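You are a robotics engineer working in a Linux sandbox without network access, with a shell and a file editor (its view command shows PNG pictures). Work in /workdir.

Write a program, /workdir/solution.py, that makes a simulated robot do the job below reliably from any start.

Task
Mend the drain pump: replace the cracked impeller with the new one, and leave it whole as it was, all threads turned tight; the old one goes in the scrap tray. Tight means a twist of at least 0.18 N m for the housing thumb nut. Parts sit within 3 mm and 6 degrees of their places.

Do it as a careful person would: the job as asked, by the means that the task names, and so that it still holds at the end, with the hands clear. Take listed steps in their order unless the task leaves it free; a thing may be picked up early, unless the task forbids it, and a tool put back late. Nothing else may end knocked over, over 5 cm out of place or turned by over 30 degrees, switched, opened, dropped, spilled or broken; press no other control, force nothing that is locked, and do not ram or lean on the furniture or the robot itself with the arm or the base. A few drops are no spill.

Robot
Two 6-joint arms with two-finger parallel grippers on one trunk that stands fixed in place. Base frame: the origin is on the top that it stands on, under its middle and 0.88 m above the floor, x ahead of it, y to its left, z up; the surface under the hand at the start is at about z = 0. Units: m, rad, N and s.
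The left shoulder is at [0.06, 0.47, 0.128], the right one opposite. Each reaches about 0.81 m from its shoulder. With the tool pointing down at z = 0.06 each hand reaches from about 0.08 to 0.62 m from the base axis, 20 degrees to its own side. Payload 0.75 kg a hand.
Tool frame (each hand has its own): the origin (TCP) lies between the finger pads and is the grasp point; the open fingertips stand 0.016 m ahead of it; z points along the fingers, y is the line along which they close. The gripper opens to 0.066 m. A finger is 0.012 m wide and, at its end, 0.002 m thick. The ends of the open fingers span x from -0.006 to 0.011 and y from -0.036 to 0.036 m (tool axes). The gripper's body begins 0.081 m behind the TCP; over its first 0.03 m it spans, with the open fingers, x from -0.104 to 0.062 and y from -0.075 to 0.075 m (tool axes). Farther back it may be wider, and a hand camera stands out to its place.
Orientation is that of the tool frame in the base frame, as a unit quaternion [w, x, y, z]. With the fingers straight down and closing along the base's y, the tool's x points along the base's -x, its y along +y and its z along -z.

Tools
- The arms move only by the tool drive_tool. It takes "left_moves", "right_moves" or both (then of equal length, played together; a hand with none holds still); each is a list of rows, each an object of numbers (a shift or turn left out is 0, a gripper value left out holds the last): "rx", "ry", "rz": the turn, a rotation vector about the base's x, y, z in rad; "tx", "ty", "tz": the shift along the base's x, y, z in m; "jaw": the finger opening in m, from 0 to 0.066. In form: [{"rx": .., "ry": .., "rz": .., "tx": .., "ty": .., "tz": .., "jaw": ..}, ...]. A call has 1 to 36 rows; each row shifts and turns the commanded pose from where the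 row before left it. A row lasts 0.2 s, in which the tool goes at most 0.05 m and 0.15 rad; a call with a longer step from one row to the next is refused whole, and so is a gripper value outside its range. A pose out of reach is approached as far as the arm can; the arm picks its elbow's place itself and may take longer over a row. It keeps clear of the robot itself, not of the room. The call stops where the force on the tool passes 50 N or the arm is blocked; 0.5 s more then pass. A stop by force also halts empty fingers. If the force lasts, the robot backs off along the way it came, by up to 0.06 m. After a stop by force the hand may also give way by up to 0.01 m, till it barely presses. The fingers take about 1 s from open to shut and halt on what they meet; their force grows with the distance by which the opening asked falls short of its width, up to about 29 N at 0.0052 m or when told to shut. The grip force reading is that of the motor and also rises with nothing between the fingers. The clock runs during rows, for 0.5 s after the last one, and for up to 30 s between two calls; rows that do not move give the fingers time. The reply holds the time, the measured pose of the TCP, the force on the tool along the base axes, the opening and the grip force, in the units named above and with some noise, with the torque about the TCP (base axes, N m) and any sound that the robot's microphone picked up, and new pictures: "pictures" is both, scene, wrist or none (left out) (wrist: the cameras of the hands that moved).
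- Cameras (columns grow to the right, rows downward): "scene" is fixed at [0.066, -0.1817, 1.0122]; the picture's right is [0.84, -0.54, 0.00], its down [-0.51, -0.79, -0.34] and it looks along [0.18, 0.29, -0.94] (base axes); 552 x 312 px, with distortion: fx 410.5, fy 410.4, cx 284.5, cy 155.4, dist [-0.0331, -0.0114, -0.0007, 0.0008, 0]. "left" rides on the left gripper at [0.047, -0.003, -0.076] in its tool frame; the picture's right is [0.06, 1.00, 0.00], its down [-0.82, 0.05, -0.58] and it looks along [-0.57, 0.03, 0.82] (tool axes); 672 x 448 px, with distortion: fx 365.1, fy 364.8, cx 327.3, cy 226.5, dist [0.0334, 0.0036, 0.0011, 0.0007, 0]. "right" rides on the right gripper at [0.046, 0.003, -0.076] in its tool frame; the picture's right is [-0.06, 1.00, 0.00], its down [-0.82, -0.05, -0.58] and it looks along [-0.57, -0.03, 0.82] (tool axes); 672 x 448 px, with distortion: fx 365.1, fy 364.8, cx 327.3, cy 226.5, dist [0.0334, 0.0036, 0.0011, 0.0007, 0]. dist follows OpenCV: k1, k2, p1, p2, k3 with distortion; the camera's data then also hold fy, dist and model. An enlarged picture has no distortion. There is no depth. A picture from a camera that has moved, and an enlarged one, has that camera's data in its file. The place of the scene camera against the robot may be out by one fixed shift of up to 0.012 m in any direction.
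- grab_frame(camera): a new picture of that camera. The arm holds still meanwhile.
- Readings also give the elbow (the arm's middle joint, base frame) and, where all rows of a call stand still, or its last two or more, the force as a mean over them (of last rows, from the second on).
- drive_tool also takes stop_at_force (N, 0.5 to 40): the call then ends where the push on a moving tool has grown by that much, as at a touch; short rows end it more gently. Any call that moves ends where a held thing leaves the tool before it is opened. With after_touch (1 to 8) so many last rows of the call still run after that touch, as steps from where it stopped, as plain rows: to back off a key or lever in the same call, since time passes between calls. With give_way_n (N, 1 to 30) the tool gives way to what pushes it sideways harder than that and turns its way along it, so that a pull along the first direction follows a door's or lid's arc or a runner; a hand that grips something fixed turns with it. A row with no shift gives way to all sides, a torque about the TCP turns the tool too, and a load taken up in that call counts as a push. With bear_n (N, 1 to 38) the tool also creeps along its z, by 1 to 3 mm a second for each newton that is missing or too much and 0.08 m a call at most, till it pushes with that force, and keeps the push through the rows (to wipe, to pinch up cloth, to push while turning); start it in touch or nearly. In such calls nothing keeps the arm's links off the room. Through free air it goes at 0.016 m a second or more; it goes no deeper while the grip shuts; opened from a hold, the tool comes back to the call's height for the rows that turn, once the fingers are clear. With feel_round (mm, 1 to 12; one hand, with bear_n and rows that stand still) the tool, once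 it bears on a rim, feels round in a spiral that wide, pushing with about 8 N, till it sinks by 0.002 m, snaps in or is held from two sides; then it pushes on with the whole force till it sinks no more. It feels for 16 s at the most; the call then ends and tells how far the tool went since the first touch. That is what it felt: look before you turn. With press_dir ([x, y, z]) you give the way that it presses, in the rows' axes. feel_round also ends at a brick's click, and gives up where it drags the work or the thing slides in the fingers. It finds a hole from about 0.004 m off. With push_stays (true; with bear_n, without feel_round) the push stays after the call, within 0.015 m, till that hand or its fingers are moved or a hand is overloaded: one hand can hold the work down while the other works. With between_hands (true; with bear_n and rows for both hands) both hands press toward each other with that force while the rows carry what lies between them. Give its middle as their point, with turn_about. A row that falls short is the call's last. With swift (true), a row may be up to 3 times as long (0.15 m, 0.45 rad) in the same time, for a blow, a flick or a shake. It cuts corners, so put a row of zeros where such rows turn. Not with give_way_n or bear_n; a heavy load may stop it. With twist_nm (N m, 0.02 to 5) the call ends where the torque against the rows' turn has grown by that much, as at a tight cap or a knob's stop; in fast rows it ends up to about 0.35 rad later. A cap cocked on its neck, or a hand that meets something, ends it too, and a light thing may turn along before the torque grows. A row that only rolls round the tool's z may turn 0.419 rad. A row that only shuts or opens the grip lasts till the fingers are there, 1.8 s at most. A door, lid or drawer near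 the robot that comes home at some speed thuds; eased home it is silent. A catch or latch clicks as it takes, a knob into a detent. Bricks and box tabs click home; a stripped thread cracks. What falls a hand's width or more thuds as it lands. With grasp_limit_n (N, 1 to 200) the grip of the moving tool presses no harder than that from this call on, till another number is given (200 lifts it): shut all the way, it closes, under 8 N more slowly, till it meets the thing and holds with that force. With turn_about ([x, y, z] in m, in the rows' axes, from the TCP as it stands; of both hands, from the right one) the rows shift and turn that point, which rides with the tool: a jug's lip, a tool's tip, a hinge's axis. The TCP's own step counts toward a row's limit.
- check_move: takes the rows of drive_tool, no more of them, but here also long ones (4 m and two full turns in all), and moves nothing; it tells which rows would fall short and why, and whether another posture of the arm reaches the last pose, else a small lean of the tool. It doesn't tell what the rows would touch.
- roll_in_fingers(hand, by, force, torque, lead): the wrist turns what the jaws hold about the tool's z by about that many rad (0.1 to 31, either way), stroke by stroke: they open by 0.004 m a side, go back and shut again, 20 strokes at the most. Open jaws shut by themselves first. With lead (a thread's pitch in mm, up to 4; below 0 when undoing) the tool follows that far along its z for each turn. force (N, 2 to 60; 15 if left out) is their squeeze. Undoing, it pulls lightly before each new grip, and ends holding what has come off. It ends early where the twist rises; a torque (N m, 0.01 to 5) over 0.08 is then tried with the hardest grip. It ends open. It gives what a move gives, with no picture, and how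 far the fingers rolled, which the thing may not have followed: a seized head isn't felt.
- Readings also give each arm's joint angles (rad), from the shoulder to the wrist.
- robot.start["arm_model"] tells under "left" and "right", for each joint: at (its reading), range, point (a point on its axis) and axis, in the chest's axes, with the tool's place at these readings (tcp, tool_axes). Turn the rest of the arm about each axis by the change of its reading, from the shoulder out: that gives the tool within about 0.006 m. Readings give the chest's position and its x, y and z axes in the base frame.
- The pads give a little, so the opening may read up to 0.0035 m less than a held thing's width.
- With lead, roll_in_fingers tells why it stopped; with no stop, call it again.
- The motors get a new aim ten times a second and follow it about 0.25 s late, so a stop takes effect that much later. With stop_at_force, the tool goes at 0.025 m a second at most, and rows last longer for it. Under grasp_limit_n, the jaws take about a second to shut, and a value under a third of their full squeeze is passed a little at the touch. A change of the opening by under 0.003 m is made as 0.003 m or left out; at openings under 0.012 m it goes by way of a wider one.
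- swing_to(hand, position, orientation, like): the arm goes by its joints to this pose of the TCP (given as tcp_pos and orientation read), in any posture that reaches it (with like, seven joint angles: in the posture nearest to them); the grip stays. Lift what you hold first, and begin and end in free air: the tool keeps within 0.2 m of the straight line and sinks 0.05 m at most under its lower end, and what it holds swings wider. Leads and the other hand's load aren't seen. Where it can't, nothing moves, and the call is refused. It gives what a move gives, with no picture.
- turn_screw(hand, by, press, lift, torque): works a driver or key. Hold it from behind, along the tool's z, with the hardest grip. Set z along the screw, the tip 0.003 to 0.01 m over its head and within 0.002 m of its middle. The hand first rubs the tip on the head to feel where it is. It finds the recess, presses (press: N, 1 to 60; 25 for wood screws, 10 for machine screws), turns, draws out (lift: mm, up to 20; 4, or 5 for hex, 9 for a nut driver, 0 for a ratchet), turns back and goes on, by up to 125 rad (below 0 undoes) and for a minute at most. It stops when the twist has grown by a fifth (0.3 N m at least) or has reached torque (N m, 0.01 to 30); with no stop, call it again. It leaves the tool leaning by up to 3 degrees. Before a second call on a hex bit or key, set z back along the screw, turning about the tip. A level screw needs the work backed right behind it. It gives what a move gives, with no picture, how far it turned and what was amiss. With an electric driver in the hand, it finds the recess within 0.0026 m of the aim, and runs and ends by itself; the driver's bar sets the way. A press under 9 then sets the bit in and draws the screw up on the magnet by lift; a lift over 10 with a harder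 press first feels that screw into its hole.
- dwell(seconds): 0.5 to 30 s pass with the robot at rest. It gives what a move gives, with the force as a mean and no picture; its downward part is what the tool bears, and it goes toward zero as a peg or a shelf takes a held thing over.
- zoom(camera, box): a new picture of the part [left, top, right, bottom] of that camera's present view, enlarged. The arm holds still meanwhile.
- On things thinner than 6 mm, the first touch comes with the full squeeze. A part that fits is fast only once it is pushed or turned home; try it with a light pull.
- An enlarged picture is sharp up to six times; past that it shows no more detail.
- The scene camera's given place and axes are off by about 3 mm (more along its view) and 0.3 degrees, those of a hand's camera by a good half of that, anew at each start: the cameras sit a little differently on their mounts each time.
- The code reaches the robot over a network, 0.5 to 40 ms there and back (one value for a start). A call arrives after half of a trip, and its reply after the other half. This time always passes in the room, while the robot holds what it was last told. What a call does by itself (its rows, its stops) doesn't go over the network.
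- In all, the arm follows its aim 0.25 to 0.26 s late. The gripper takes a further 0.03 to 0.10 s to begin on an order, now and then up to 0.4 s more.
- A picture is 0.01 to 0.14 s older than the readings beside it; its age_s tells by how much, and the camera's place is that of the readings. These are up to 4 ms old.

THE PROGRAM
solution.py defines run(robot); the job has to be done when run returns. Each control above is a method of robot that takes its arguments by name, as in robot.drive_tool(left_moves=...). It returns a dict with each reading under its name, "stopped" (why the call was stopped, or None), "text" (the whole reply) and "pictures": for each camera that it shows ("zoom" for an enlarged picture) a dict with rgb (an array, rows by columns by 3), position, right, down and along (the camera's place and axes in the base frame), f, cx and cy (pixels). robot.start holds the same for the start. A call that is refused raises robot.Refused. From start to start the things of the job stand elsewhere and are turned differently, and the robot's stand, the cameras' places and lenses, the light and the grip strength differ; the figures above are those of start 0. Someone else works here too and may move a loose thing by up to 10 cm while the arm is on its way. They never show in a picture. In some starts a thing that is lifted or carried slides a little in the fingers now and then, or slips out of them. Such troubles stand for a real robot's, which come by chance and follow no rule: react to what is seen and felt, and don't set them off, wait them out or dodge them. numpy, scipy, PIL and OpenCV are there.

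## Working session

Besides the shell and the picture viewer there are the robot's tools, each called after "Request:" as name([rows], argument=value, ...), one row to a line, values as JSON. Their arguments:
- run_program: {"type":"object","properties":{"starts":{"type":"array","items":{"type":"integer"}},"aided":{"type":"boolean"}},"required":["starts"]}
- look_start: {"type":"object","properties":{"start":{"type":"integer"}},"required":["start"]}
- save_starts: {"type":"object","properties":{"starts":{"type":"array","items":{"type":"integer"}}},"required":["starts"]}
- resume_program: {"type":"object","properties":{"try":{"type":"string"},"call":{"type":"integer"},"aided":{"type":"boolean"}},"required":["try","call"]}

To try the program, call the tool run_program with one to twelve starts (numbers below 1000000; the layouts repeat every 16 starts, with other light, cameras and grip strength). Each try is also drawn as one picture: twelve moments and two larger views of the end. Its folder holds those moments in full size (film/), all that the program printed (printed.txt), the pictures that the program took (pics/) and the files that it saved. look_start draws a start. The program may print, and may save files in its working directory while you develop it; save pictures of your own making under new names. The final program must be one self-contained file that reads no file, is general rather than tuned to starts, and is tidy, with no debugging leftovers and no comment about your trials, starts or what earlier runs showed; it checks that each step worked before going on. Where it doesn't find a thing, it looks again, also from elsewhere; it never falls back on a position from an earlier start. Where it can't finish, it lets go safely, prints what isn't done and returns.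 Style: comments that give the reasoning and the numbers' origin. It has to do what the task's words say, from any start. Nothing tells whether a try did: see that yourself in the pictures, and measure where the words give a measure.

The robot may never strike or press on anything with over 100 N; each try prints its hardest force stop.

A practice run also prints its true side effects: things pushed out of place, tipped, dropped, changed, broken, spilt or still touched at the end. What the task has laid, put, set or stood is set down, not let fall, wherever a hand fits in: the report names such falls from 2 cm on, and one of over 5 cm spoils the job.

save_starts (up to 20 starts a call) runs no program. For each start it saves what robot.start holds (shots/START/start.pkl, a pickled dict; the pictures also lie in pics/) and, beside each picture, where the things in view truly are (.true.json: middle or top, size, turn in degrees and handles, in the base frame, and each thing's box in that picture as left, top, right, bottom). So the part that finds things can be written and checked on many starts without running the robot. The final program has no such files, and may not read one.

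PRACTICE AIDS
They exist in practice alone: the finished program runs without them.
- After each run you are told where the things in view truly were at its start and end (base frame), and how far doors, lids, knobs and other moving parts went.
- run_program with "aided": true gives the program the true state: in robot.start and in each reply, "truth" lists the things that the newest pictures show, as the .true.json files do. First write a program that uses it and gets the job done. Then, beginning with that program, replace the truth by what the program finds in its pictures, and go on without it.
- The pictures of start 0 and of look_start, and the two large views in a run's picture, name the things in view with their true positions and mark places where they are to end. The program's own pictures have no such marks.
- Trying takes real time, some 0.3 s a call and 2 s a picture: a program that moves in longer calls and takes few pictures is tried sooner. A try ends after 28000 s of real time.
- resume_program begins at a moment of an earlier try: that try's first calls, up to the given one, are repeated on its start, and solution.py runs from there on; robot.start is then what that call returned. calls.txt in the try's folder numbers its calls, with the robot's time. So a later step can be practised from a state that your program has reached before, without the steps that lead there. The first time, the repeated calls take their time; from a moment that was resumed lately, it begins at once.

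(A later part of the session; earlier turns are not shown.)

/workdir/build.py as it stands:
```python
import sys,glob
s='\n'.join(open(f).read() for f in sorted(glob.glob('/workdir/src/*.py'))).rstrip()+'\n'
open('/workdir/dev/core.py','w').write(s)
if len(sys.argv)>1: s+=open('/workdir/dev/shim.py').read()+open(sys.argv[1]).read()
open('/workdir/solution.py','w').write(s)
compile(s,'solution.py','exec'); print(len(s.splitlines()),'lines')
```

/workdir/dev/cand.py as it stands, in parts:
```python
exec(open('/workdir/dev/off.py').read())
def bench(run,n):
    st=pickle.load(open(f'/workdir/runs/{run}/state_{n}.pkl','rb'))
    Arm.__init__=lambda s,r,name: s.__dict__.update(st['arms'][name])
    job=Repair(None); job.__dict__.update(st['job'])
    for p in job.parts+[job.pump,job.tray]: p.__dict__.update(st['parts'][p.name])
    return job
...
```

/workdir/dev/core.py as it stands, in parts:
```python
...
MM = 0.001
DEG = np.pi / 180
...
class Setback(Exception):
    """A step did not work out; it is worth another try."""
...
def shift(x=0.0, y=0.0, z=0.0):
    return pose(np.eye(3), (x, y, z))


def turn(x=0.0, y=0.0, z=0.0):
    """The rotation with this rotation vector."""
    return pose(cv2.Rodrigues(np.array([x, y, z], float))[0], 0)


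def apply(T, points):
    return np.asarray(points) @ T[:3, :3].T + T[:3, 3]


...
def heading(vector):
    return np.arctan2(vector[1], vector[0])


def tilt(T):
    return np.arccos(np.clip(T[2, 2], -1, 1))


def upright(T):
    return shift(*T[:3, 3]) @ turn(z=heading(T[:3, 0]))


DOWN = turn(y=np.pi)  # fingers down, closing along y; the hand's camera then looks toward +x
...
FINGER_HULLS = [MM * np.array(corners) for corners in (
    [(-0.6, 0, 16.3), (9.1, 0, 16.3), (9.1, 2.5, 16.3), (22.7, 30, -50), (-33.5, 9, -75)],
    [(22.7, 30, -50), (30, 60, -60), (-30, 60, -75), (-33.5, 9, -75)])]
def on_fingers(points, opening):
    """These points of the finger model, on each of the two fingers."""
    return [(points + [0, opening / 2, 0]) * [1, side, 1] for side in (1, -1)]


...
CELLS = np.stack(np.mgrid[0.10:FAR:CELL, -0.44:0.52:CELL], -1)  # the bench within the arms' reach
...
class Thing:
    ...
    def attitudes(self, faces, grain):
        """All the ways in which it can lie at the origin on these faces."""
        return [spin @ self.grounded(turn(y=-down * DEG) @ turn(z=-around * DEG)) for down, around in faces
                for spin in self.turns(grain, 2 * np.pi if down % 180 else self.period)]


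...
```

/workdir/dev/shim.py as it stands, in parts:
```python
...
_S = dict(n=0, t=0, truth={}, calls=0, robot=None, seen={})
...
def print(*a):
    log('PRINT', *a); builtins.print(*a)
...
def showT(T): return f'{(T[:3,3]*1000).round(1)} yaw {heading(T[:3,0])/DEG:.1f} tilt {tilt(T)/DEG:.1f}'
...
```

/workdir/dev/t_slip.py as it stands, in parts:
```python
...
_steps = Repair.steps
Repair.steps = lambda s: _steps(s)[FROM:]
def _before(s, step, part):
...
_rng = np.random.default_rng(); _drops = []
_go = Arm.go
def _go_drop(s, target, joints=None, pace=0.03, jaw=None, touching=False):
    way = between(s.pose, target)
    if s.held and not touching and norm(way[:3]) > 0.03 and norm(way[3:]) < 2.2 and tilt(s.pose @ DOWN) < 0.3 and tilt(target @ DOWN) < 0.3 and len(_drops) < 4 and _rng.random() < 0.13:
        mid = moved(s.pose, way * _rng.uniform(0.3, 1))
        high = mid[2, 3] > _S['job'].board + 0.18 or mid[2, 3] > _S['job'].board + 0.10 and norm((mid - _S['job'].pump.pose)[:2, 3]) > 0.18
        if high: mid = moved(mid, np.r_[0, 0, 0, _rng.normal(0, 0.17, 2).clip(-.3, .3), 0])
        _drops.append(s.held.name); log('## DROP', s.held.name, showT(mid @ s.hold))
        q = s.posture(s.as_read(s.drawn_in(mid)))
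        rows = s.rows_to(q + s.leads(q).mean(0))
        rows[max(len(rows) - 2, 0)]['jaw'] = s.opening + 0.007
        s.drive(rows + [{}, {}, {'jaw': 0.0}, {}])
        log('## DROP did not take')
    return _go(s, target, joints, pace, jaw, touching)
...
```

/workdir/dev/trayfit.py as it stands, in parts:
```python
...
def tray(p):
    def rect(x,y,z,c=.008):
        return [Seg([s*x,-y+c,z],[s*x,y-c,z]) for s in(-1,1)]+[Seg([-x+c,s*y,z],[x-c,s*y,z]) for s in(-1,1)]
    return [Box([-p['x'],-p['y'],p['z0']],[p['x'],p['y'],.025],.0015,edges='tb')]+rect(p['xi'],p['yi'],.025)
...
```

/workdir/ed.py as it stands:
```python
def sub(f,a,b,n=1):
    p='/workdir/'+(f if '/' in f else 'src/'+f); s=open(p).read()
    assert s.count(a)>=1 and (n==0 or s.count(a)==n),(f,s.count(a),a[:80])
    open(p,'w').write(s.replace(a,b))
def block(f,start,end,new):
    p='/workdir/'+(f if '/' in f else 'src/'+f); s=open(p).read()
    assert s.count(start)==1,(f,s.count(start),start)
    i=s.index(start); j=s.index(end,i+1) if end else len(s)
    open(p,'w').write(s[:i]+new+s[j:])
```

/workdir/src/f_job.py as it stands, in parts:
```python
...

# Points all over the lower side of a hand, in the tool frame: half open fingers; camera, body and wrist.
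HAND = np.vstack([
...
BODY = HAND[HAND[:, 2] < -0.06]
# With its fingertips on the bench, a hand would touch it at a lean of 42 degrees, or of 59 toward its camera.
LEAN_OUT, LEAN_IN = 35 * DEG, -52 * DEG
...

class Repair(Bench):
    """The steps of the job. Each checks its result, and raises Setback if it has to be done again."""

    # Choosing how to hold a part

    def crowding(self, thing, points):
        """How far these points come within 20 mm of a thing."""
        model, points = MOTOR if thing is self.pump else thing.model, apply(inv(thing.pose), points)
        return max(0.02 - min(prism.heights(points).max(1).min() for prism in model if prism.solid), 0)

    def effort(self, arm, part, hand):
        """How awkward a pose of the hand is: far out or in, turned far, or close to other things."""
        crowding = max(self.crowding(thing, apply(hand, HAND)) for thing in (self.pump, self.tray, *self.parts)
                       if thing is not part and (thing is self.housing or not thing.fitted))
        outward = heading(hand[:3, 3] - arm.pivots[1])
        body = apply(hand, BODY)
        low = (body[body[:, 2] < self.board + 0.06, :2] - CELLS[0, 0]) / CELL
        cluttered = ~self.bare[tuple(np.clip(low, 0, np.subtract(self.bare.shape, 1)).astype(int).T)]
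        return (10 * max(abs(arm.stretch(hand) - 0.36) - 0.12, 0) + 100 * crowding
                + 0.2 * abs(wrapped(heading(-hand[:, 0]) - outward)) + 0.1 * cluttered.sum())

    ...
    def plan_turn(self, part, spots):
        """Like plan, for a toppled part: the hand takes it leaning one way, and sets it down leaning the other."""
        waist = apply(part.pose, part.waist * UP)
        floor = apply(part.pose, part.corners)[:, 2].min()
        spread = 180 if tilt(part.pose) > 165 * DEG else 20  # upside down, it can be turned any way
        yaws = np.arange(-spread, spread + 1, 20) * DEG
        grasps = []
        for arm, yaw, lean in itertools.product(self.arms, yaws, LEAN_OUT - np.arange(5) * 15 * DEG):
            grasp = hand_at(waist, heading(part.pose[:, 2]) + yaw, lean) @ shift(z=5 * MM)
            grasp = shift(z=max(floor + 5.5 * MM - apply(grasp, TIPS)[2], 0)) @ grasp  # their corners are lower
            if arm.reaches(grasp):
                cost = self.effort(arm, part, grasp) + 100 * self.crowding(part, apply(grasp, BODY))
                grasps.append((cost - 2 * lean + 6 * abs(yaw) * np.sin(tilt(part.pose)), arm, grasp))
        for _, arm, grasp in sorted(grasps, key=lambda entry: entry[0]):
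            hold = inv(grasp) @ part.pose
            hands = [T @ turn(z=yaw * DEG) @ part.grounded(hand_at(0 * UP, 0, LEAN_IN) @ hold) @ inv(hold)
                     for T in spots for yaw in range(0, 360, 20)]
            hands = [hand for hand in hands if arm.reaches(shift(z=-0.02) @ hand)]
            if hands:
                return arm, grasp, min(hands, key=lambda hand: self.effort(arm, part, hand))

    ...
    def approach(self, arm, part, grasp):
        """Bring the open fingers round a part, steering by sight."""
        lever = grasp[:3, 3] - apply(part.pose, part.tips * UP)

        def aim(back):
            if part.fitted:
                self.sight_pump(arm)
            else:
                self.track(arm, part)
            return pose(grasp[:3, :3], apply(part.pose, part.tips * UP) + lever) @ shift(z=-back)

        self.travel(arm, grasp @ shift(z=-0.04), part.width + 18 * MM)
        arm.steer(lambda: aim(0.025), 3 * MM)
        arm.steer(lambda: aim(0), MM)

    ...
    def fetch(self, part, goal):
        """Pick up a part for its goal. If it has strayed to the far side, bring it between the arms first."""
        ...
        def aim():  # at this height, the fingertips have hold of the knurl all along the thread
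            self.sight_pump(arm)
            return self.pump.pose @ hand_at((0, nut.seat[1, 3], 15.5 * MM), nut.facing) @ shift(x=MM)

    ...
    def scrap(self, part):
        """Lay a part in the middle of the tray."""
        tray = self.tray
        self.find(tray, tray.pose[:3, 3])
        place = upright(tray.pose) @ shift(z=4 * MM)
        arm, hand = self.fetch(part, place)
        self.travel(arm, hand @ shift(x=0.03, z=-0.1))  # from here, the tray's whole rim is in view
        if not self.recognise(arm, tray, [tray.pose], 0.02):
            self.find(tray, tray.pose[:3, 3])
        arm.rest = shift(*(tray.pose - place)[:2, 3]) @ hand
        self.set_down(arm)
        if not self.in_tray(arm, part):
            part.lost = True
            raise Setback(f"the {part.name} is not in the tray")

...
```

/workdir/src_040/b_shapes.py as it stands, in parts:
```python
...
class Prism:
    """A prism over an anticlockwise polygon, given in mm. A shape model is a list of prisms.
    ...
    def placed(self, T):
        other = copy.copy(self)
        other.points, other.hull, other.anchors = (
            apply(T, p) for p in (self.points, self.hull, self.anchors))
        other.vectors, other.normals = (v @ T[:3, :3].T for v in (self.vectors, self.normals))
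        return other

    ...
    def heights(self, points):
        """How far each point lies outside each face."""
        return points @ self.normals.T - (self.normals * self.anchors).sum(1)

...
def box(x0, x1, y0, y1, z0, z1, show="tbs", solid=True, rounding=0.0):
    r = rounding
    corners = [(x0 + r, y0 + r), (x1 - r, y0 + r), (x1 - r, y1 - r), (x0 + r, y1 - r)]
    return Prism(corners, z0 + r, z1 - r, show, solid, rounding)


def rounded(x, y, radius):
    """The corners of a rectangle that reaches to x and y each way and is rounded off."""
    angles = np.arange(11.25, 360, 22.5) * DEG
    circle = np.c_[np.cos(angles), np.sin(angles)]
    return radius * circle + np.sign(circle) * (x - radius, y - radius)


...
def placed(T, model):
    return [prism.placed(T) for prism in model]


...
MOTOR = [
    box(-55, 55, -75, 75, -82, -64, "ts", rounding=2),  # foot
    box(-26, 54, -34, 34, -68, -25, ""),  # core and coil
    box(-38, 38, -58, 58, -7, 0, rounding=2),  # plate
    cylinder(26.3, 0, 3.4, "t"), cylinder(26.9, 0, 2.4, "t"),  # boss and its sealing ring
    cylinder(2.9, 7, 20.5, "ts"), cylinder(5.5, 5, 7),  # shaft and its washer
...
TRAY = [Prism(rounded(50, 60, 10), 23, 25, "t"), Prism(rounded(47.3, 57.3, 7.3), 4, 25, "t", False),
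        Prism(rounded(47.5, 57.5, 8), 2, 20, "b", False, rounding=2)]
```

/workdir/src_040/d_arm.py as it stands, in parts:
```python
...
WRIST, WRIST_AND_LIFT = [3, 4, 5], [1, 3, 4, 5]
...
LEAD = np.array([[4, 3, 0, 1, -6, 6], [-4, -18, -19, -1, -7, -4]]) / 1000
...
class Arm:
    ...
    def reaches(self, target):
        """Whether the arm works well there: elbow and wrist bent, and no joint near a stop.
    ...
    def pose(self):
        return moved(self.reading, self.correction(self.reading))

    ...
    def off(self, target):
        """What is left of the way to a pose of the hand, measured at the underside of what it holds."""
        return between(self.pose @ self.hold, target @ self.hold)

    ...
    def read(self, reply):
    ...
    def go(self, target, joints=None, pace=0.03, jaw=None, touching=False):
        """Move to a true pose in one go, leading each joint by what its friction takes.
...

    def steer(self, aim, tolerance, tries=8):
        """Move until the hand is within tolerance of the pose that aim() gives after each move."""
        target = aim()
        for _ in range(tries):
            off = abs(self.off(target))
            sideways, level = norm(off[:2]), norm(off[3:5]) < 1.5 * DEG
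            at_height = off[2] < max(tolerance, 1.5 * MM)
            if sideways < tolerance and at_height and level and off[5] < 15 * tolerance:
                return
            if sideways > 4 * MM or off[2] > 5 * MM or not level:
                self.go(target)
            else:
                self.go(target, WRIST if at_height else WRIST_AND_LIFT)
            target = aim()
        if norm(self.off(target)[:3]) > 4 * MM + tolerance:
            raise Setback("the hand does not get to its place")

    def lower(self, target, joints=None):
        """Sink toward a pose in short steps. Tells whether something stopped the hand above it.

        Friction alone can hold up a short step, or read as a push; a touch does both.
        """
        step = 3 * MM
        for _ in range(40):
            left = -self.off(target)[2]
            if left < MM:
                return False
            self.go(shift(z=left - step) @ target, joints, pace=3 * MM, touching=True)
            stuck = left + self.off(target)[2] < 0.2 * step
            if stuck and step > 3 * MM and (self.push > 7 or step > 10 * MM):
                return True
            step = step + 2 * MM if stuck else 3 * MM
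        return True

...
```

```bash
cd /workdir && cp -r src src_041 && cat > /tmp/e1.py <<'E'
import sys; sys.path.insert(0,'/workdir')
from ed import *
sub('b_shapes.py','''        Prism(rounded(47.5, 57.5, 8), 2, 20, "b", False, rounding=2)]
''','''        Prism(rounded(47.5, 57.5, 8), 2, 20, "b", False, rounding=2)]
TRAY_WALLS = [wall.placed(turn(z=angle)) for angle in (0, np.pi)
              for wall in (box(47.3, 50, -60, 60, 0, 25, ""), box(-50, 50, 57.3, 60, 0, 25, ""))]
''')
block('f_job.py','# Points all over the lower side','# With its fingertips on the bench','''# Points all over the lower side of a hand, in the tool frame: a finger's edges; camera, body and wrist.
FINGER = np.vstack([*np.linspace(FINGER_HULLS[0][2:], FINGER_HULLS[0][[3, 4, 0]], 20), FINGER_HULLS[1]])
BODY = np.vstack([np.mgrid[x0:x1:20, -y:y + 1:25, z:z + 1].reshape(3, -1).T * MM for x0, x1, y, z in (
    (30, 71, 25, -66), (-100, 61, 75, -81), (-40, 41, 25, -140), (-40, 41, 25, -200))])
PLAY = 18 * MM  # the fingers come down this much wider than a part
''')
block('f_job.py','    def crowding(','        outward = ','''    def clearance(self, thing, points):
        """How near these points come to a thing."""
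        model = {self.pump: MOTOR, self.tray: TRAY_WALLS}.get(thing, thing.model)
        points = apply(inv(thing.pose), points)
        return min(prism.heights(points).max(1).min() for prism in model if prism.solid)

    def room(self, part, hand):
        """How near a hand comes to other things while its fingers close on a part."""
        fingers = [np.vstack(on_fingers(FINGER, part.width + share * PLAY)) for share in (0, 0.5, 1)]
        points = apply(hand, np.vstack([BODY, *fingers]))
        return min(self.clearance(thing, points) for thing in (self.pump, self.tray, *self.parts)
                   if thing is not part and (thing is self.housing or not thing.fitted))

    def effort(self, arm, part, hand):
        """How awkward a pose of the hand is: far out or in, turned far, or close to other things."""
''')
sub('f_job.py','- 0.12, 0) + 100 * crowding\n','- 0.12, 0) + crowding(self.room(part, hand))\n')
sub('f_job.py','''class Repair(Bench):''','''def crowding(clearance):
    """The cost of coming so near to a thing: none from 20 mm on, and steep within the hand's 4 mm of error."""
    return np.interp(clearance, (0, 4 * MM, 20 * MM), (8, 1.6, 0))


class Repair(Bench):''')
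sub('f_job.py','''            if arm.reaches(grasp):
                cost = self.effort(arm, part, grasp) + 100 * self.crowding(part, apply(grasp, BODY))
''','''            if arm.reaches(grasp) and arm.reaches(grasp @ shift(z=-0.025)):
                cost = self.effort(arm, part, grasp) + crowding(self.clearance(part, apply(grasp, BODY)))
''')
sub('f_job.py','''        place = upright(tray.pose) @ shift(z=4 * MM)
        arm, hand = self.fetch(part, place)
''','''        place = upright(tray.pose) @ shift(z=4 * MM)
        if part.toppled and (abs(inv(place) @ part.pose)[:2, 3] < (0.047, 0.057)).all():
            plan = self.plan_turn(part, [place])
            if not plan or self.room(part, plan[1]) < 2 * MM:
                return print(f"The {part.name} has fallen into the tray, where the fingers do not fit round it.")
        arm, hand = self.fetch(part, place)
''')
sub('d_arm.py','''                return
            if sideways > 4 * MM''','''                return
            if self.push > 10 and off[2] > 2 * MM:  # friction alone reads as up to 5 N
                raise Setback("the hand meets something")
            if sideways > 4 * MM''')
E
python3 /tmp/e1.py && python3 build.py && cat /tmp/pt.py dev/cand.py
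```

```text
1500 lines
exec(open('/workdir/dev/cand.py').read())
job=bench('037_start53',789)
job.bare[:]=True; job.bare[CELLS[...,0]>0.49]=False; job.bare[CELLS[...,1]>0.43]=False
rng=np.random.default_rng(0)
import collections
for part in (job.housing,job.nuts[0],job.new):
  part.fitted=False; keep=part.pose
  for trial in range(12):
    while True:
        p=np.array([rng.uniform(.15,.46),rng.uniform(-.3,.4)])
        if all(norm(p-t.pose[:2,3])>t.radius+part.radius for t in (job.pump,job.tray)): break
    f=part.faces[1+rng.integers(len(part.faces)-1)]
    a=part.attitudes([f],0.005); part.pose=shift(*p,job.board)@a[rng.integers(len(a))]
    b=job.pump.pose[:2,3]+(0.1,0.24*np.sign(p[1]))
    t=time.time(); r=job.plan_turn(part,[shift(*(b+d),job.board) for d in ((0,0),(0.05,0.02),(0.03,-0.05))])
    if r is None: print(part.name,f,p,'NONE'); continue
    arm,g,h=r
    qs=[arm.posture(arm.as_read(arm.drawn_in(T))) for H in (g,h) for T in [shift(z=z)@H for z in (-.03,0,.03,.06,.1,.15)]+[shift(z=z)@H@shift(z=-.05) for z in (0,.03,.06,.1)]]
    qs=np.array(qs)
    print(part.name[-7:],f,p,arm.name,'h',h[:3,3],'yaw %.0f'%(heading(-h[:,0])/DEG),'min q4 g %.2f h %.2f'%(qs[:10,4].min(),qs[10:,4].min()),'q3',qs[10:,3].min().round(2),qs[10:,3].max().round(2),'q5 g',qs[:10,5].min().round(2),qs[:10,5].max().round(2),'h',qs[10:,5].min().round(2),qs[10:,5].max().round(2),'%.1fs'%(time.time()-t))
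  part.pose=keep
exec(open('/workdir/dev/off.py').read())
def bench(run,n):
    st=pickle.load(open(f'/workdir/runs/{run}/state_{n}.pkl','rb'))
    Arm.__init__=lambda s,r,name: s.__dict__.update(st['arms'][name])
    job=Repair(None); job.__dict__.update(st['job'])
    for p in job.parts+[job.pump,job.tray]: p.__dict__.update(st['parts'][p.name])
    return job
class Eye:
    def __init__(s,v): s.v=v
    def look(s,*a): return s.v
_f=fit; LAST=[]
def fit(*a):
    r=_f(*a); LAST.append(r); return r
```

```bash
cd /workdir && cat > /tmp/e2.py <<'E'
import sys; sys.path.insert(0,'/workdir')
from ed import *
block('d_arm.py','    def steer(','    def lower(','''    def steer(self, aim, tolerance):
        """Move until the hand is within tolerance of the pose that aim() gives after each move."""
        target = aim()
        for _ in range(8):
            off = abs(self.off(target))
            sideways, level = norm(off[:2]), norm(off[3:5]) < 1.5 * DEG
            at_height = off[2] < max(tolerance, 1.5 * MM)
            if sideways < tolerance and at_height and level and off[5] < 15 * tolerance:
                return
            if sideways > 4 * MM or off[2] > 5 * MM or not level:
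                self.go(target)
            else:
                self.go(target, WRIST if at_height else WRIST_AND_LIFT)
            if self.push > 10 and -self.off(target)[2] > max(0.8 * off[2], 2 * MM):
                self.lead = LEAD.copy()  # it was not friction that held the joints back
                raise Setback("the hand meets something")
            target = aim()
        if norm(self.off(target)[:3]) > 4 * MM + tolerance:
            raise Setback("the hand does not get to its place")

''')
sub('f_job.py','def room(self','def leeway(self'); sub('f_job.py','self.room(','self.leeway(',2)
sub('f_job.py','part.width + 18 * MM)','part.width + PLAY)')
E
python3 /tmp/e2.py && python3 build.py && grep -n "tries" src/*.py; cat > /tmp/pt2.py <<'E'
exec(open('/workdir/dev/cand.py').read())
job=bench('041_start80',448)
job.bare[:]=True; job.bare[CELLS[...,0]>0.49]=False; job.bare[CELLS[...,1]>0.43]=False
rng=np.random.default_rng(0)
tray=upright(job.tray.pose)
print(showT(tray),showT(job.pump.pose))
for part in (job.old,job.nuts[1]):
  part.fitted=False; keep=part.pose if part is not job.old else shift(0.4,0.4,0)
  for trial in range(24):
    f=part.faces[rng.integers(len(part.faces))]
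    a=part.attitudes([f],0.005); A=a[rng.integers(len(a))]
    c=apply(A,part.corners)[:,:2]
    p=np.clip(rng.uniform(-1,1,2)*(.047,.057),-np.array([.047,.057])-c.min(0),np.array([.047,.057])-c.max(0))
    part.pose=tray@shift(*p,0.003)@A
    t=time.time()
    r=job.plan_turn(part,[shift(0.37,-0.25,job.board)]) if part.toppled else job.plan(part,[tray@shift(z=.004) if part is job.old else job.pump.pose@part.seat])
    if r is None: print(part.name,f,p,'NONE'); continue
    arm,g,h=r
    print(part.name[-7:],f,(p*1000).round(),'axis %.0f'%(heading(A[:,2])/DEG),arm.name,'yaw %.0f lean %.0f'%(heading(-g[:,0])/DEG,180-tilt(g)/DEG),'leeway %.1f'%(job.leeway(part,g)/MM),'%.1fs'%(time.time()-t))
  part.pose=keep
E
python3 /tmp/pt2.py
```

```text
1501 lines
[ 261.7 -102.5   12.3] yaw 0.2 tilt 0.0 [247.1  57.2  94.3] yaw 0.3 tilt 0.0
mpeller (180, 0) [-22. -36.] axis 156 right yaw 16 lean 35 leeway -1.1 0.7s
mpeller (0, 0) [26. 36.] axis 0 right yaw 40 lean 0 leeway 4.4 0.7s
mpeller (138, 0) [22.  5.] axis 33 right yaw 34 lean 5 leeway 4.7 0.2s
mpeller (138, 0) [ 23. -34.] axis 153 right yaw 154 lean 35 leeway -1.3 0.2s
mpeller (92, 30) [-32.  26.] axis 127 right yaw 127 lean 35 leeway -0.7 0.2s
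mpeller (180, 0) [26.  5.] axis 180 right yaw -180 lean 35 leeway 9.9 0.7s
mpeller (0, 0) [ -7. -36.] axis 0 right yaw 92 lean 0 leeway 11.8 0.6s
mpeller (0, 0) [16. 17.] axis 0 right yaw 20 lean 0 leeway 15.2 0.7s
mpeller (92, 30) [-11.  41.] axis 33 right yaw 34 lean 35 leeway -1.3 0.2s
mpeller (180, 0) [17. 17.] axis 168 right yaw -152 lean 35 leeway 6.5 0.8s
mpeller (180, 0) [-10. -36.] axis 156 right yaw 96 lean 35 leeway 3.3 0.7s
mpeller (138, 0) [  2. -22.] axis 73 right yaw 74 lean 5 leeway 9.9 0.2s
mpeller (92, 30) [35. 35.] axis -7 right yaw -6 lean 35 leeway -0.8 0.2s
mpeller (138, 0) [  7. -20.] axis -60 right yaw -60 lean 35 leeway 4.7 0.2s
mpeller (138, 0) [-15. -12.] axis 33 right yaw 34 lean 35 leeway 4.1 0.2s
mpeller (92, 30) [-26.  14.] axis 140 right yaw 140 lean 10 leeway 4.3 0.2s
mpeller (0, 0) [26. 33.] axis 0 right yaw 20 lean 0 leeway 6.8 0.7s
mpeller (92, 30) [ 24. -45.] axis -100 right yaw -100 lean 35 leeway -0.4 0.2s
mpeller (138, 0) [-24.  -6.] axis -60 right yaw -60 lean 35 leeway -0.7 0.2s
mpeller (180, 0) [-25. -36.] axis 156 right yaw 16 lean 35 leeway -1.1 0.7s
mpeller (138, 0) [-23. -40.] axis -47 right yaw -46 lean 35 leeway -0.9 0.2s
mpeller (138, 0) [-19.  20.] axis 20 right yaw 20 lean 20 leeway 5.7 0.2s
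mpeller (180, 0) [ 26. -15.] axis 180 right yaw -180 lean 35 leeway 5.9 0.7s
mpeller (138, 0) [12. 34.] axis -153 right yaw -153 lean 35 leeway -1.0 0.2s
umb nut (90, 0) [34. -0.] axis -32 right yaw -32 lean 35 leeway -1.2 0.2s
umb nut (0, 0) [11. 44.] axis 0 right yaw 90 lean 15 leeway 3.5 0.4s
umb nut (90, 0) [-4. 29.] axis 32 right yaw 32 lean 10 leeway 4.0 0.2s
umb nut (180, 0) [-0.  3.] axis 180 right yaw 0 lean 20 leeway 17.0 0.8s
umb nut (0, 0) [-8. 27.] axis 0 right yaw 110 lean 15 leeway 12.3 0.4s
umb nut (180, 0) [20. 44.] axis 180 right yaw 160 lean 35 leeway -1.3 0.9s
umb nut (0, 0) [22. 44.] axis 0 right yaw 70 lean 30 leeway 1.3 0.5s
umb nut (0, 0) [ 34. -44.] axis 0 right yaw 50 lean 0 leeway -1.2 0.4s
umb nut (0, 0) [34. 44.] axis 0 right yaw 50 lean 15 leeway -1.3 0.5s
umb nut (180, 0) [-33.  44.] axis 180 right yaw -20 lean 35 leeway -1.2 1.1s
umb nut (90, 0) [30. -2.] axis 138 right yaw 158 lean 35 leeway 2.0 0.2s
umb nut (0, 0) [28. 44.] axis 0 right yaw 70 lean 15 leeway -1.3 0.4s
umb nut (0, 0) [-22.   4.] axis 0 right yaw 170 lean 15 leeway 15.7 0.4s
umb nut (90, 0) [ 34. -42.] axis -32 right yaw -32 lean 35 leeway -1.2 0.2s
umb nut (180, 0) [ 11. -44.] axis 180 right yaw -80 lean 25 leeway 4.6 0.7s
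umb nut (180, 0) [ 21. -44.] axis 180 right yaw 0 lean 35 leeway -1.1 0.7s
umb nut (0, 0) [ 1. 44.] axis 0 right yaw 90 lean 15 leeway 8.1 0.4s
umb nut (180, 0) [-34.  39.] axis 180 right yaw -20 lean 35 leeway -1.3 1.0s
umb nut (90, 0) [-15.  -8.] axis -159 right yaw -159 lean 20 leeway 6.1 0.2s
umb nut (180, 0) [  6. -27.] axis 180 right yaw 100 lean 35 leeway 9.4 0.7s
umb nut (180, 0) [-24.  44.] axis 180 right yaw -20 lean 35 leeway -1.2 1.0s
umb nut (0, 0) [-34. -24.] axis 0 right yaw -170 lean 15 leeway 4.3 0.4s
umb nut (0, 0) [8. 6.] axis 0 right yaw 30 lean 15 leeway 17.4 0.4s
umb nut (180, 0) [  6. -24.] axis 180 right yaw 140 lean 35 leeway 8.5 0.7s
```

```bash
cd /workdir && python3 - <<'E'
s=open('dev/t_slip.py').read()
s=s.replace("Repair.steps = lambda s: _steps(s)[FROM:]","Repair.steps = lambda s: _steps(s)[FROM:5] + _steps(s)[9:]")
i=s.index("    if s.held and not touching"); j=s.index("        high = ")
s=s[:i]+'''    job = _S['job']; c = job.tray.pose[:2, 3] + _rng.normal(0, 0.012, 2) if job.tray.pose is not None else np.zeros(2)
    k = np.clip((c - s.pose[:2, 3]) @ way[:2] / (way[:2] @ way[:2] + 1e-9), 0, 1)
    if s.held and not touching and norm(way[:2]) > 0.05 and norm(s.pose[:2, 3] + k * way[:2] - c) < 0.045 and tilt(s.pose @ DOWN) < 0.6 and tilt(target @ DOWN) < 0.6 and s.held.name not in _drops:
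        mid = pose(s.pose[:3, :3], (*c, s.pose[2, 3]))
        _drops.append(s.held.name); _go(s, mid); mid = shift(z=-_rng.uniform(0.04, 0.1)) @ mid
'''+s[j:].replace("high = mid[2, 3] >","high = True or mid[2, 3] >").replace('0.17, 2).clip(-.3, .3)','0.3, 2).clip(-.4, .4)')
open('dev/t_tray.py','w').write(s)
E
python3 build.py dev/t_tray.py; tail -28 dev/t_tray.py
```

```text
1641 lines
    #PATCH
    Repair = lambda r: job
    try: _run(robot)
    except Exception: print(traceback.format_exc())

_rng = np.random.default_rng(); _drops = []
_go = Arm.go
def _go_drop(s, target, joints=None, pace=0.03, jaw=None, touching=False):
    way = between(s.pose, target)
    job = _S['job']; c = job.tray.pose[:2, 3] + _rng.normal(0, 0.012, 2) if job.tray.pose is not None else np.zeros(2)
    k = np.clip((c - s.pose[:2, 3]) @ way[:2] / (way[:2] @ way[:2] + 1e-9), 0, 1)
    if s.held and not touching and norm(way[:2]) > 0.05 and norm(s.pose[:2, 3] + k * way[:2] - c) < 0.045 and tilt(s.pose @ DOWN) < 0.6 and tilt(target @ DOWN) < 0.6 and s.held.name not in _drops:
        mid = pose(s.pose[:3, :3], (*c, s.pose[2, 3]))
        _drops.append(s.held.name); _go(s, mid); mid = shift(z=-_rng.uniform(0.04, 0.1)) @ mid
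        high = True or mid[2, 3] > _S['job'].board + 0.18 or mid[2, 3] > _S['job'].board + 0.10 and norm((mid - _S['job'].pump.pose)[:2, 3]) > 0.18
        if high: mid = moved(mid, np.r_[0, 0, 0, _rng.normal(0, 0.3, 2).clip(-.4, .4), 0])
        _drops.append(s.held.name); log('## DROP', s.held.name, showT(mid @ s.hold))
        q = s.posture(s.as_read(s.drawn_in(mid)))
        rows = s.rows_to(q + s.leads(q).mean(0))
        rows[max(len(rows) - 2, 0)]['jaw'] = s.opening + 0.007
        s.drive(rows + [{}, {}, {'jaw': 0.0}, {}])
        log('## DROP did not take')
    return _go(s, target, joints, pace, jaw, touching)
Arm.go = _go_drop
def _before_find(s, part):
    checkpoint(s, 'lost ' + part.name)
_wrap(Repair, 'find_again', before=_before_find)
_wrap(Arm, 'look', after=lambda s, v, at=None, *a, **k: at is None and any(p.lost for p in _S['job'].parts) and log('## wide', v.n, truth(*[p.name[-7:] for p in _S['job'].parts if p.lost])))
```

Request:
run_program(starts=[96,97,98,99,100,101,102,103,104,106,108,109], aided=true)

```text
start 96: the program ran to its end; ended at 948 s after 571 calls; force stops 0; side effects: none; picture: runs/042_start96/film.png
truly, at the start (base frame, m): pump housing middle [0.23, 0.055, 0.125], turned -90.0 degrees; new impeller middle [0.436, 0.214, 0.02], turned -155.0 degrees; housing thumb nut middle [0.25, 0.102, 0.108], turned -90.0 degrees; housing thumb nut middle [0.25, 0.008, 0.108], turned -90.0 degrees; drainer scrap top [0.265, -0.105, 0.016], turned -90.0 degrees; drain pump motor middle [0.25, 0.055, 0.064], turned -90.0 degrees; ticket printer switch middle [0.475, -0.516, 0.078], turned to 40.0 degrees (shut 0.0, open 40.0); print key middle [0.518, -0.474, 0.098], slid to -0.0 (shut 0.0, open 0.003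); order card middle [0.46, 0.036, 0.541], turned -180.0 degrees; wash card middle [0.246, -0.535, 0.001], turned -175.0 degrees; wash card middle [0.376, -0.524, 0.001], turned -98.0 degrees; drain pump work board middle [0.335, 0.016, 0.006], turned -90.0 degrees; drain pump leaflet middle [0.605, 0.186, 0.133], turned -90.0 degrees; ticket printer lid middle [0.593, -0.474, 0.101], turned to -0.0 degrees (shut 0.0, open 100.0); clothes peg jaw middle [0.566, 0.066, 0.548], turned to -0.0 degrees (shut 0.0, open 16.0); clothes peg middle [0.573, 0.061, 0.548], turned -93.0 degrees
truly, at the end (base frame, m): pump housing middle [0.396, 0.381, 0.031], turned -90.0 degrees; new impeller middle [0.436, 0.215, 0.02], turned -155.0 degrees; housing thumb nut middle [0.283, 0.345, 0.007], turned -72.0 degrees; housing thumb nut middle [0.299, -0.311, 0.007], turned -165.0 degrees; cracked impeller middle [0.265, -0.104, 0.027], turned -50.0 degrees; drainer scrap top [0.265, -0.104, 0.016], turned -90.0 degrees; wash card middle [0.246, -0.535, 0.001], turned -175.0 degrees; ticket printer switch middle [0.475, -0.516, 0.078], turned to 40.0 degrees (shut 0.0, open 40.0); wash card middle [0.376, -0.524, 0.001], turned -98.0 degrees; print key middle [0.518, -0.474, 0.098], slid to -0.0 (shut 0.0, open 0.003); token counter switch middle [0.5, -0.227, 0.029], turned to -0.0 degrees (shut 0.0, open 40.0); scrap tray middle [0.265, -0.104, 0.024], turned -90.0 degrees; ticket printer lid middle [0.593, -0.474, 0.101], turned to -0.0 degrees (shut 0.0, open 100.0); counter zero key middle [0.507, -0.192, 0.033], slid to -0.0 (shut 0.0, open 0.003); sealer time dial middle [0.541, 0.526, 0.027], turned to 180.0 degrees (shut 0.0, open 180.0); ticket roll middle [0.594, -0.474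, 0.063], turned 90.0 degrees
truly, parts that move: ticket printer switch turns from 0 (shut) to 40 (open) degrees: 40 at the start, 40 to 40 on the way, 40 at the end; print key slides from 0 (shut) to 3 (open) mm: -0 at the start, -0 to -0 on the way, -0 at the end; ticket printer lid turns from 0 (shut) to 100 (open) degrees: -0 at the start, -0 to -0 on the way, -0 at the end; clothes peg jaw turns from 0 (shut) to 16 (open) degrees: -0 at the start, -0 to -0 on the way, -0 at the end; token counter switch turns from 0 (shut) to 40 (open) degrees: -0 at the start, -0 to -0 on the way, -0 at the end; counter zero key slides from 0 (shut) to 3 (open) mm: -0 at the start, -0 to -0 on the way, -0 at the end; token counter weighing pan slides from -2 (shut) to 24 (open) mm: 0 at the start, 0 to 0 on the way, 0 at the end; sealer arm turns from 0 (shut) to 20 (open) degrees: -0 at the start, -0 to -0 on the way, -0 at the end
Setback: the right thumb nut slipped out.
Setback: the cracked impeller slipped out.
The pump is mended.

start 97: the program ran to its end; ended at 1026 s after 632 calls; force stops 0; side effects: none; picture: runs/042_start97/film.png
truly, at the start (base frame, m): pump housing middle [0.237, 0.058, 0.12], turned -92.0 degrees; new impeller middle [0.454, 0.19, 0.019], turned 131.0 degrees; housing thumb nut middle [0.26, 0.104, 0.103], turned -92.0 degrees; housing thumb nut middle [0.256, 0.01, 0.103], turned -92.0 degrees; cracked impeller middle [0.258, 0.057, 0.108], turned -92.0 degrees; drainer scrap top [0.266, -0.103, 0.011], turned -92.0 degrees; scrap tray middle [0.266, -0.103, 0.02], turned -92.0 degrees; drain pump motor middle [0.258, 0.057, 0.059], turned -92.0 degrees; order card middle [0.467, 0.028, 0.536], turned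 178.0 degrees; sponge middle [0.473, -0.105, 0.551]; drain pump work board middle [0.341, 0.014, 0.001], turned -92.0 degrees; counter zero key middle [0.504, -0.201, 0.028], slid to -0.0 (shut 0.0, open 0.003); token counter switch middle [0.495, -0.236, 0.024], turned to -0.0 degrees (shut 0.0, open 40.0); token counter weighing pan middle [0.583, -0.187, 0.08], slid to 0.0 (shut -0.002, open 0.024); drain pump leaflet middle [0.618, 0.172, 0.128], turned -92.0 degrees; folded tea towel middle [0.544, -0.265, 0.543], turned -92.0 degrees
truly, at the end (base frame, m): pump housing middle [0.381, 0.415, 0.026], turned -92.0 degrees; new impeller middle [0.454, 0.19, 0.019], turned 131.0 degrees; housing thumb nut middle [0.281, 0.337, 0.002], turned -74.0 degrees; housing thumb nut middle [0.197, -0.278, 0.002], turned 131.0 degrees; cracked impeller middle [0.267, -0.103, 0.023], turned 7.0 degrees; drainer scrap top [0.266, -0.103, 0.011], turned -92.0 degrees; wash card middle [0.228, -0.532, -0.004], turned -177.0 degrees; ticket printer switch middle [0.458, -0.524, 0.073], turned to 40.0 degrees (shut 0.0, open 40.0); print key middle [0.502, -0.484, 0.093], slid to -0.0 (shut 0.0, open 0.003); wash card middle [0.358, -0.528, -0.004], turned -100.0 degrees; token counter switch middle [0.495, -0.236, 0.024], turned to -0.0 degrees (shut 0.0, open 40.0); ticket printer lid middle [0.577, -0.487, 0.096], turned to -0.0 degrees (shut 0.0, open 100.0); scrap tray middle [0.266, -0.103, 0.02], turned -92.0 degrees; counter zero key middle [0.504, -0.201, 0.028], slid to -0.0 (shut 0.0, open 0.003); ticket roll middle [0.578, -0.487, 0.059], turned 88.0 degrees; drain pump motor middle [0.258, 0.057, 0.059], turned -92.0 degrees
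truly, parts that move: counter zero key slides from 0 (shut) to 3 (open) mm: -0 at the start, -0 to -0 on the way, -0 at the end; token counter switch turns from 0 (shut) to 40 (open) degrees: -0 at the start, -0 to -0 on the way, -0 at the end; token counter weighing pan slides from -2 (shut) to 24 (open) mm: 0 at the start, 0 to 0 on the way, 0 at the end; ticket printer switch turns from 0 (shut) to 40 (open) degrees: 40 at the start, 40 to 40 on the way, 40 at the end; print key slides from 0 (shut) to 3 (open) mm: -0 at the start, -0 to -0 on the way, -0 at the end; ticket printer lid turns from 0 (shut) to 100 (open) degrees: -0 at the start, -0 to -0 on the way, -0 at the end; sealer time dial turns from 0 (shut) to 180 (open) degrees: 120 at the start, 120 to 120 on the way, 120 at the end
Setback: the cracked impeller slipped out.
The pump is mended.

start 98: the program ran to its end; ended at 1186 s after 779 calls; force stops 0; side effects: none; picture: runs/042_start98/film.png
truly, at the start (base frame, m): pump housing middle [0.21, 0.079, 0.119], turned -90.0 degrees; new impeller middle [0.327, 0.081, 0.018], turned -91.0 degrees; housing thumb nut middle [0.231, 0.126, 0.102], turned -90.0 degrees; housing thumb nut middle [0.23, 0.032, 0.102], turned -90.0 degrees; drainer scrap top [0.244, -0.081, 0.01], turned -90.0 degrees; large coin middle [0.43, -0.439, 0.539], turned -82.0 degrees; coin dish middle [0.446, -0.473, 0.54], turned -89.0 degrees; large coin middle [0.434, -0.543, 0.539], turned -179.0 degrees; large coin middle [0.466, -0.442, 0.539], turned -154.0 degrees; ticket printer switch middle [0.451, -0.495, 0.072], turned to 40.0 degrees (shut 0.0, open 40.0); drain pump motor middle [0.23, 0.079, 0.058], turned -90.0 degrees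; print key middle [0.494, -0.453, 0.093], slid to -0.0 (shut 0.0, open 0.003); order card middle [0.44, 0.057, 0.536], turned 180.0 degrees; wash card middle [0.351, -0.502, -0.005], turned -98.0 degrees; wash card middle [0.221, -0.511, -0.005], turned -175.0 degrees; drain pump work board middle [0.315, 0.038, 0.0], turned -90.0 degrees
truly, at the end (base frame, m): pump housing middle [0.386, 0.385, 0.025], turned -91.0 degrees; new impeller middle [0.327, 0.081, 0.018], turned -90.0 degrees; housing thumb nut middle [0.264, -0.231, 0.001], turned 173.0 degrees; cracked impeller middle [0.236, -0.081, 0.022], turned 9.0 degrees; drainer scrap top [0.235, -0.082, 0.01], turned -92.0 degrees; ticket printer switch middle [0.451, -0.495, 0.072], turned to 40.0 degrees (shut 0.0, open 40.0); print key middle [0.494, -0.453, 0.093], slid to -0.0 (shut 0.0, open 0.003); wash card middle [0.221, -0.511, -0.005], turned -175.0 degrees; wash card middle [0.351, -0.502, -0.005], turned -98.0 degrees; ticket printer lid middle [0.569, -0.454, 0.095], turned to -0.0 degrees (shut 0.0, open 100.0); large coin middle [0.43, -0.439, 0.539], turned -82.0 degrees; token counter switch middle [0.478, -0.206, 0.023], turned to -0.0 degrees (shut 0.0, open 40.0); ticket roll middle [0.57, -0.454, 0.058], turned 90.0 degrees; coin dish middle [0.446, -0.473, 0.54], turned -89.0 degrees; large coin middle [0.466, -0.442, 0.539], turned -154.0 degrees; drain pump motor middle [0.23, 0.079, 0.058], turned -90.0 degrees
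truly, parts that move: ticket printer switch turns from 0 (shut) to 40 (open) degrees: 40 at the start, 40 to 40 on the way, 40 at the end; print key slides from 0 (shut) to 3 (open) mm: -0 at the start, -0 to -0 on the way, -0 at the end; ticket printer lid turns from 0 (shut) to 100 (open) degrees: -0 at the start, -0 to -0 on the way, -0 at the end; token counter switch turns from 0 (shut) to 40 (open) degrees: -0 at the start, -0 to -0 on the way, -0 at the end; counter zero key slides from 0 (shut) to 3 (open) mm: -0 at the start, -0 to -0 on the way, -0 at the end; sealer time dial turns from 0 (shut) to 180 (open) degrees: 120 at the start, 120 to 120 on the way, 120 at the end; token counter weighing pan slides from -2 (shut) to 24 (open) mm: 0 at the start, 0 to 0 on the way, 0 at the end
Setback: the right thumb nut slipped out.
Setback: the cracked impeller slipped out.
The pump is mended.

start 99: the program ran to its end; ended at 973 s after 592 calls; force stops 0; side effects: none; picture: runs/042_start99/film.png
truly, at the start (base frame, m): pump housing middle [0.231, 0.069, 0.12], turned -87.0 degrees; new impeller middle [0.28, 0.191, 0.019], turned -46.0 degrees; housing thumb nut middle [0.248, 0.117, 0.103], turned -87.0 degrees; housing thumb nut middle [0.253, 0.023, 0.103], turned -87.0 degrees; cracked impeller middle [0.251, 0.07, 0.108], turned -87.0 degrees; drainer scrap top [0.274, -0.089, 0.011], turned -87.0 degrees; order card middle [0.462, 0.061, 0.537], turned -177.0 degrees; drain pump motor middle [0.251, 0.07, 0.059], turned -87.0 degrees; ticket printer switch middle [0.506, -0.489, 0.073], turned to 40.0 degrees (shut 0.0, open 40.0); wash card middle [0.277, -0.519, -0.004], turned -172.0 degrees; bag of socks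 middle [0.561, 0.242, 0.543]; print key middle [0.546, -0.445, 0.094], slid to -0.0 (shut 0.0, open 0.003); wash card middle [0.407, -0.503, -0.004], turned -95.0 degrees; sponge middle [0.486, -0.037, 0.551]; drain pump work board middle [0.338, 0.035, 0.001], turned -87.0 degrees; drain pump leaflet middle [0.598, 0.219, 0.128], turned -87.0 degrees
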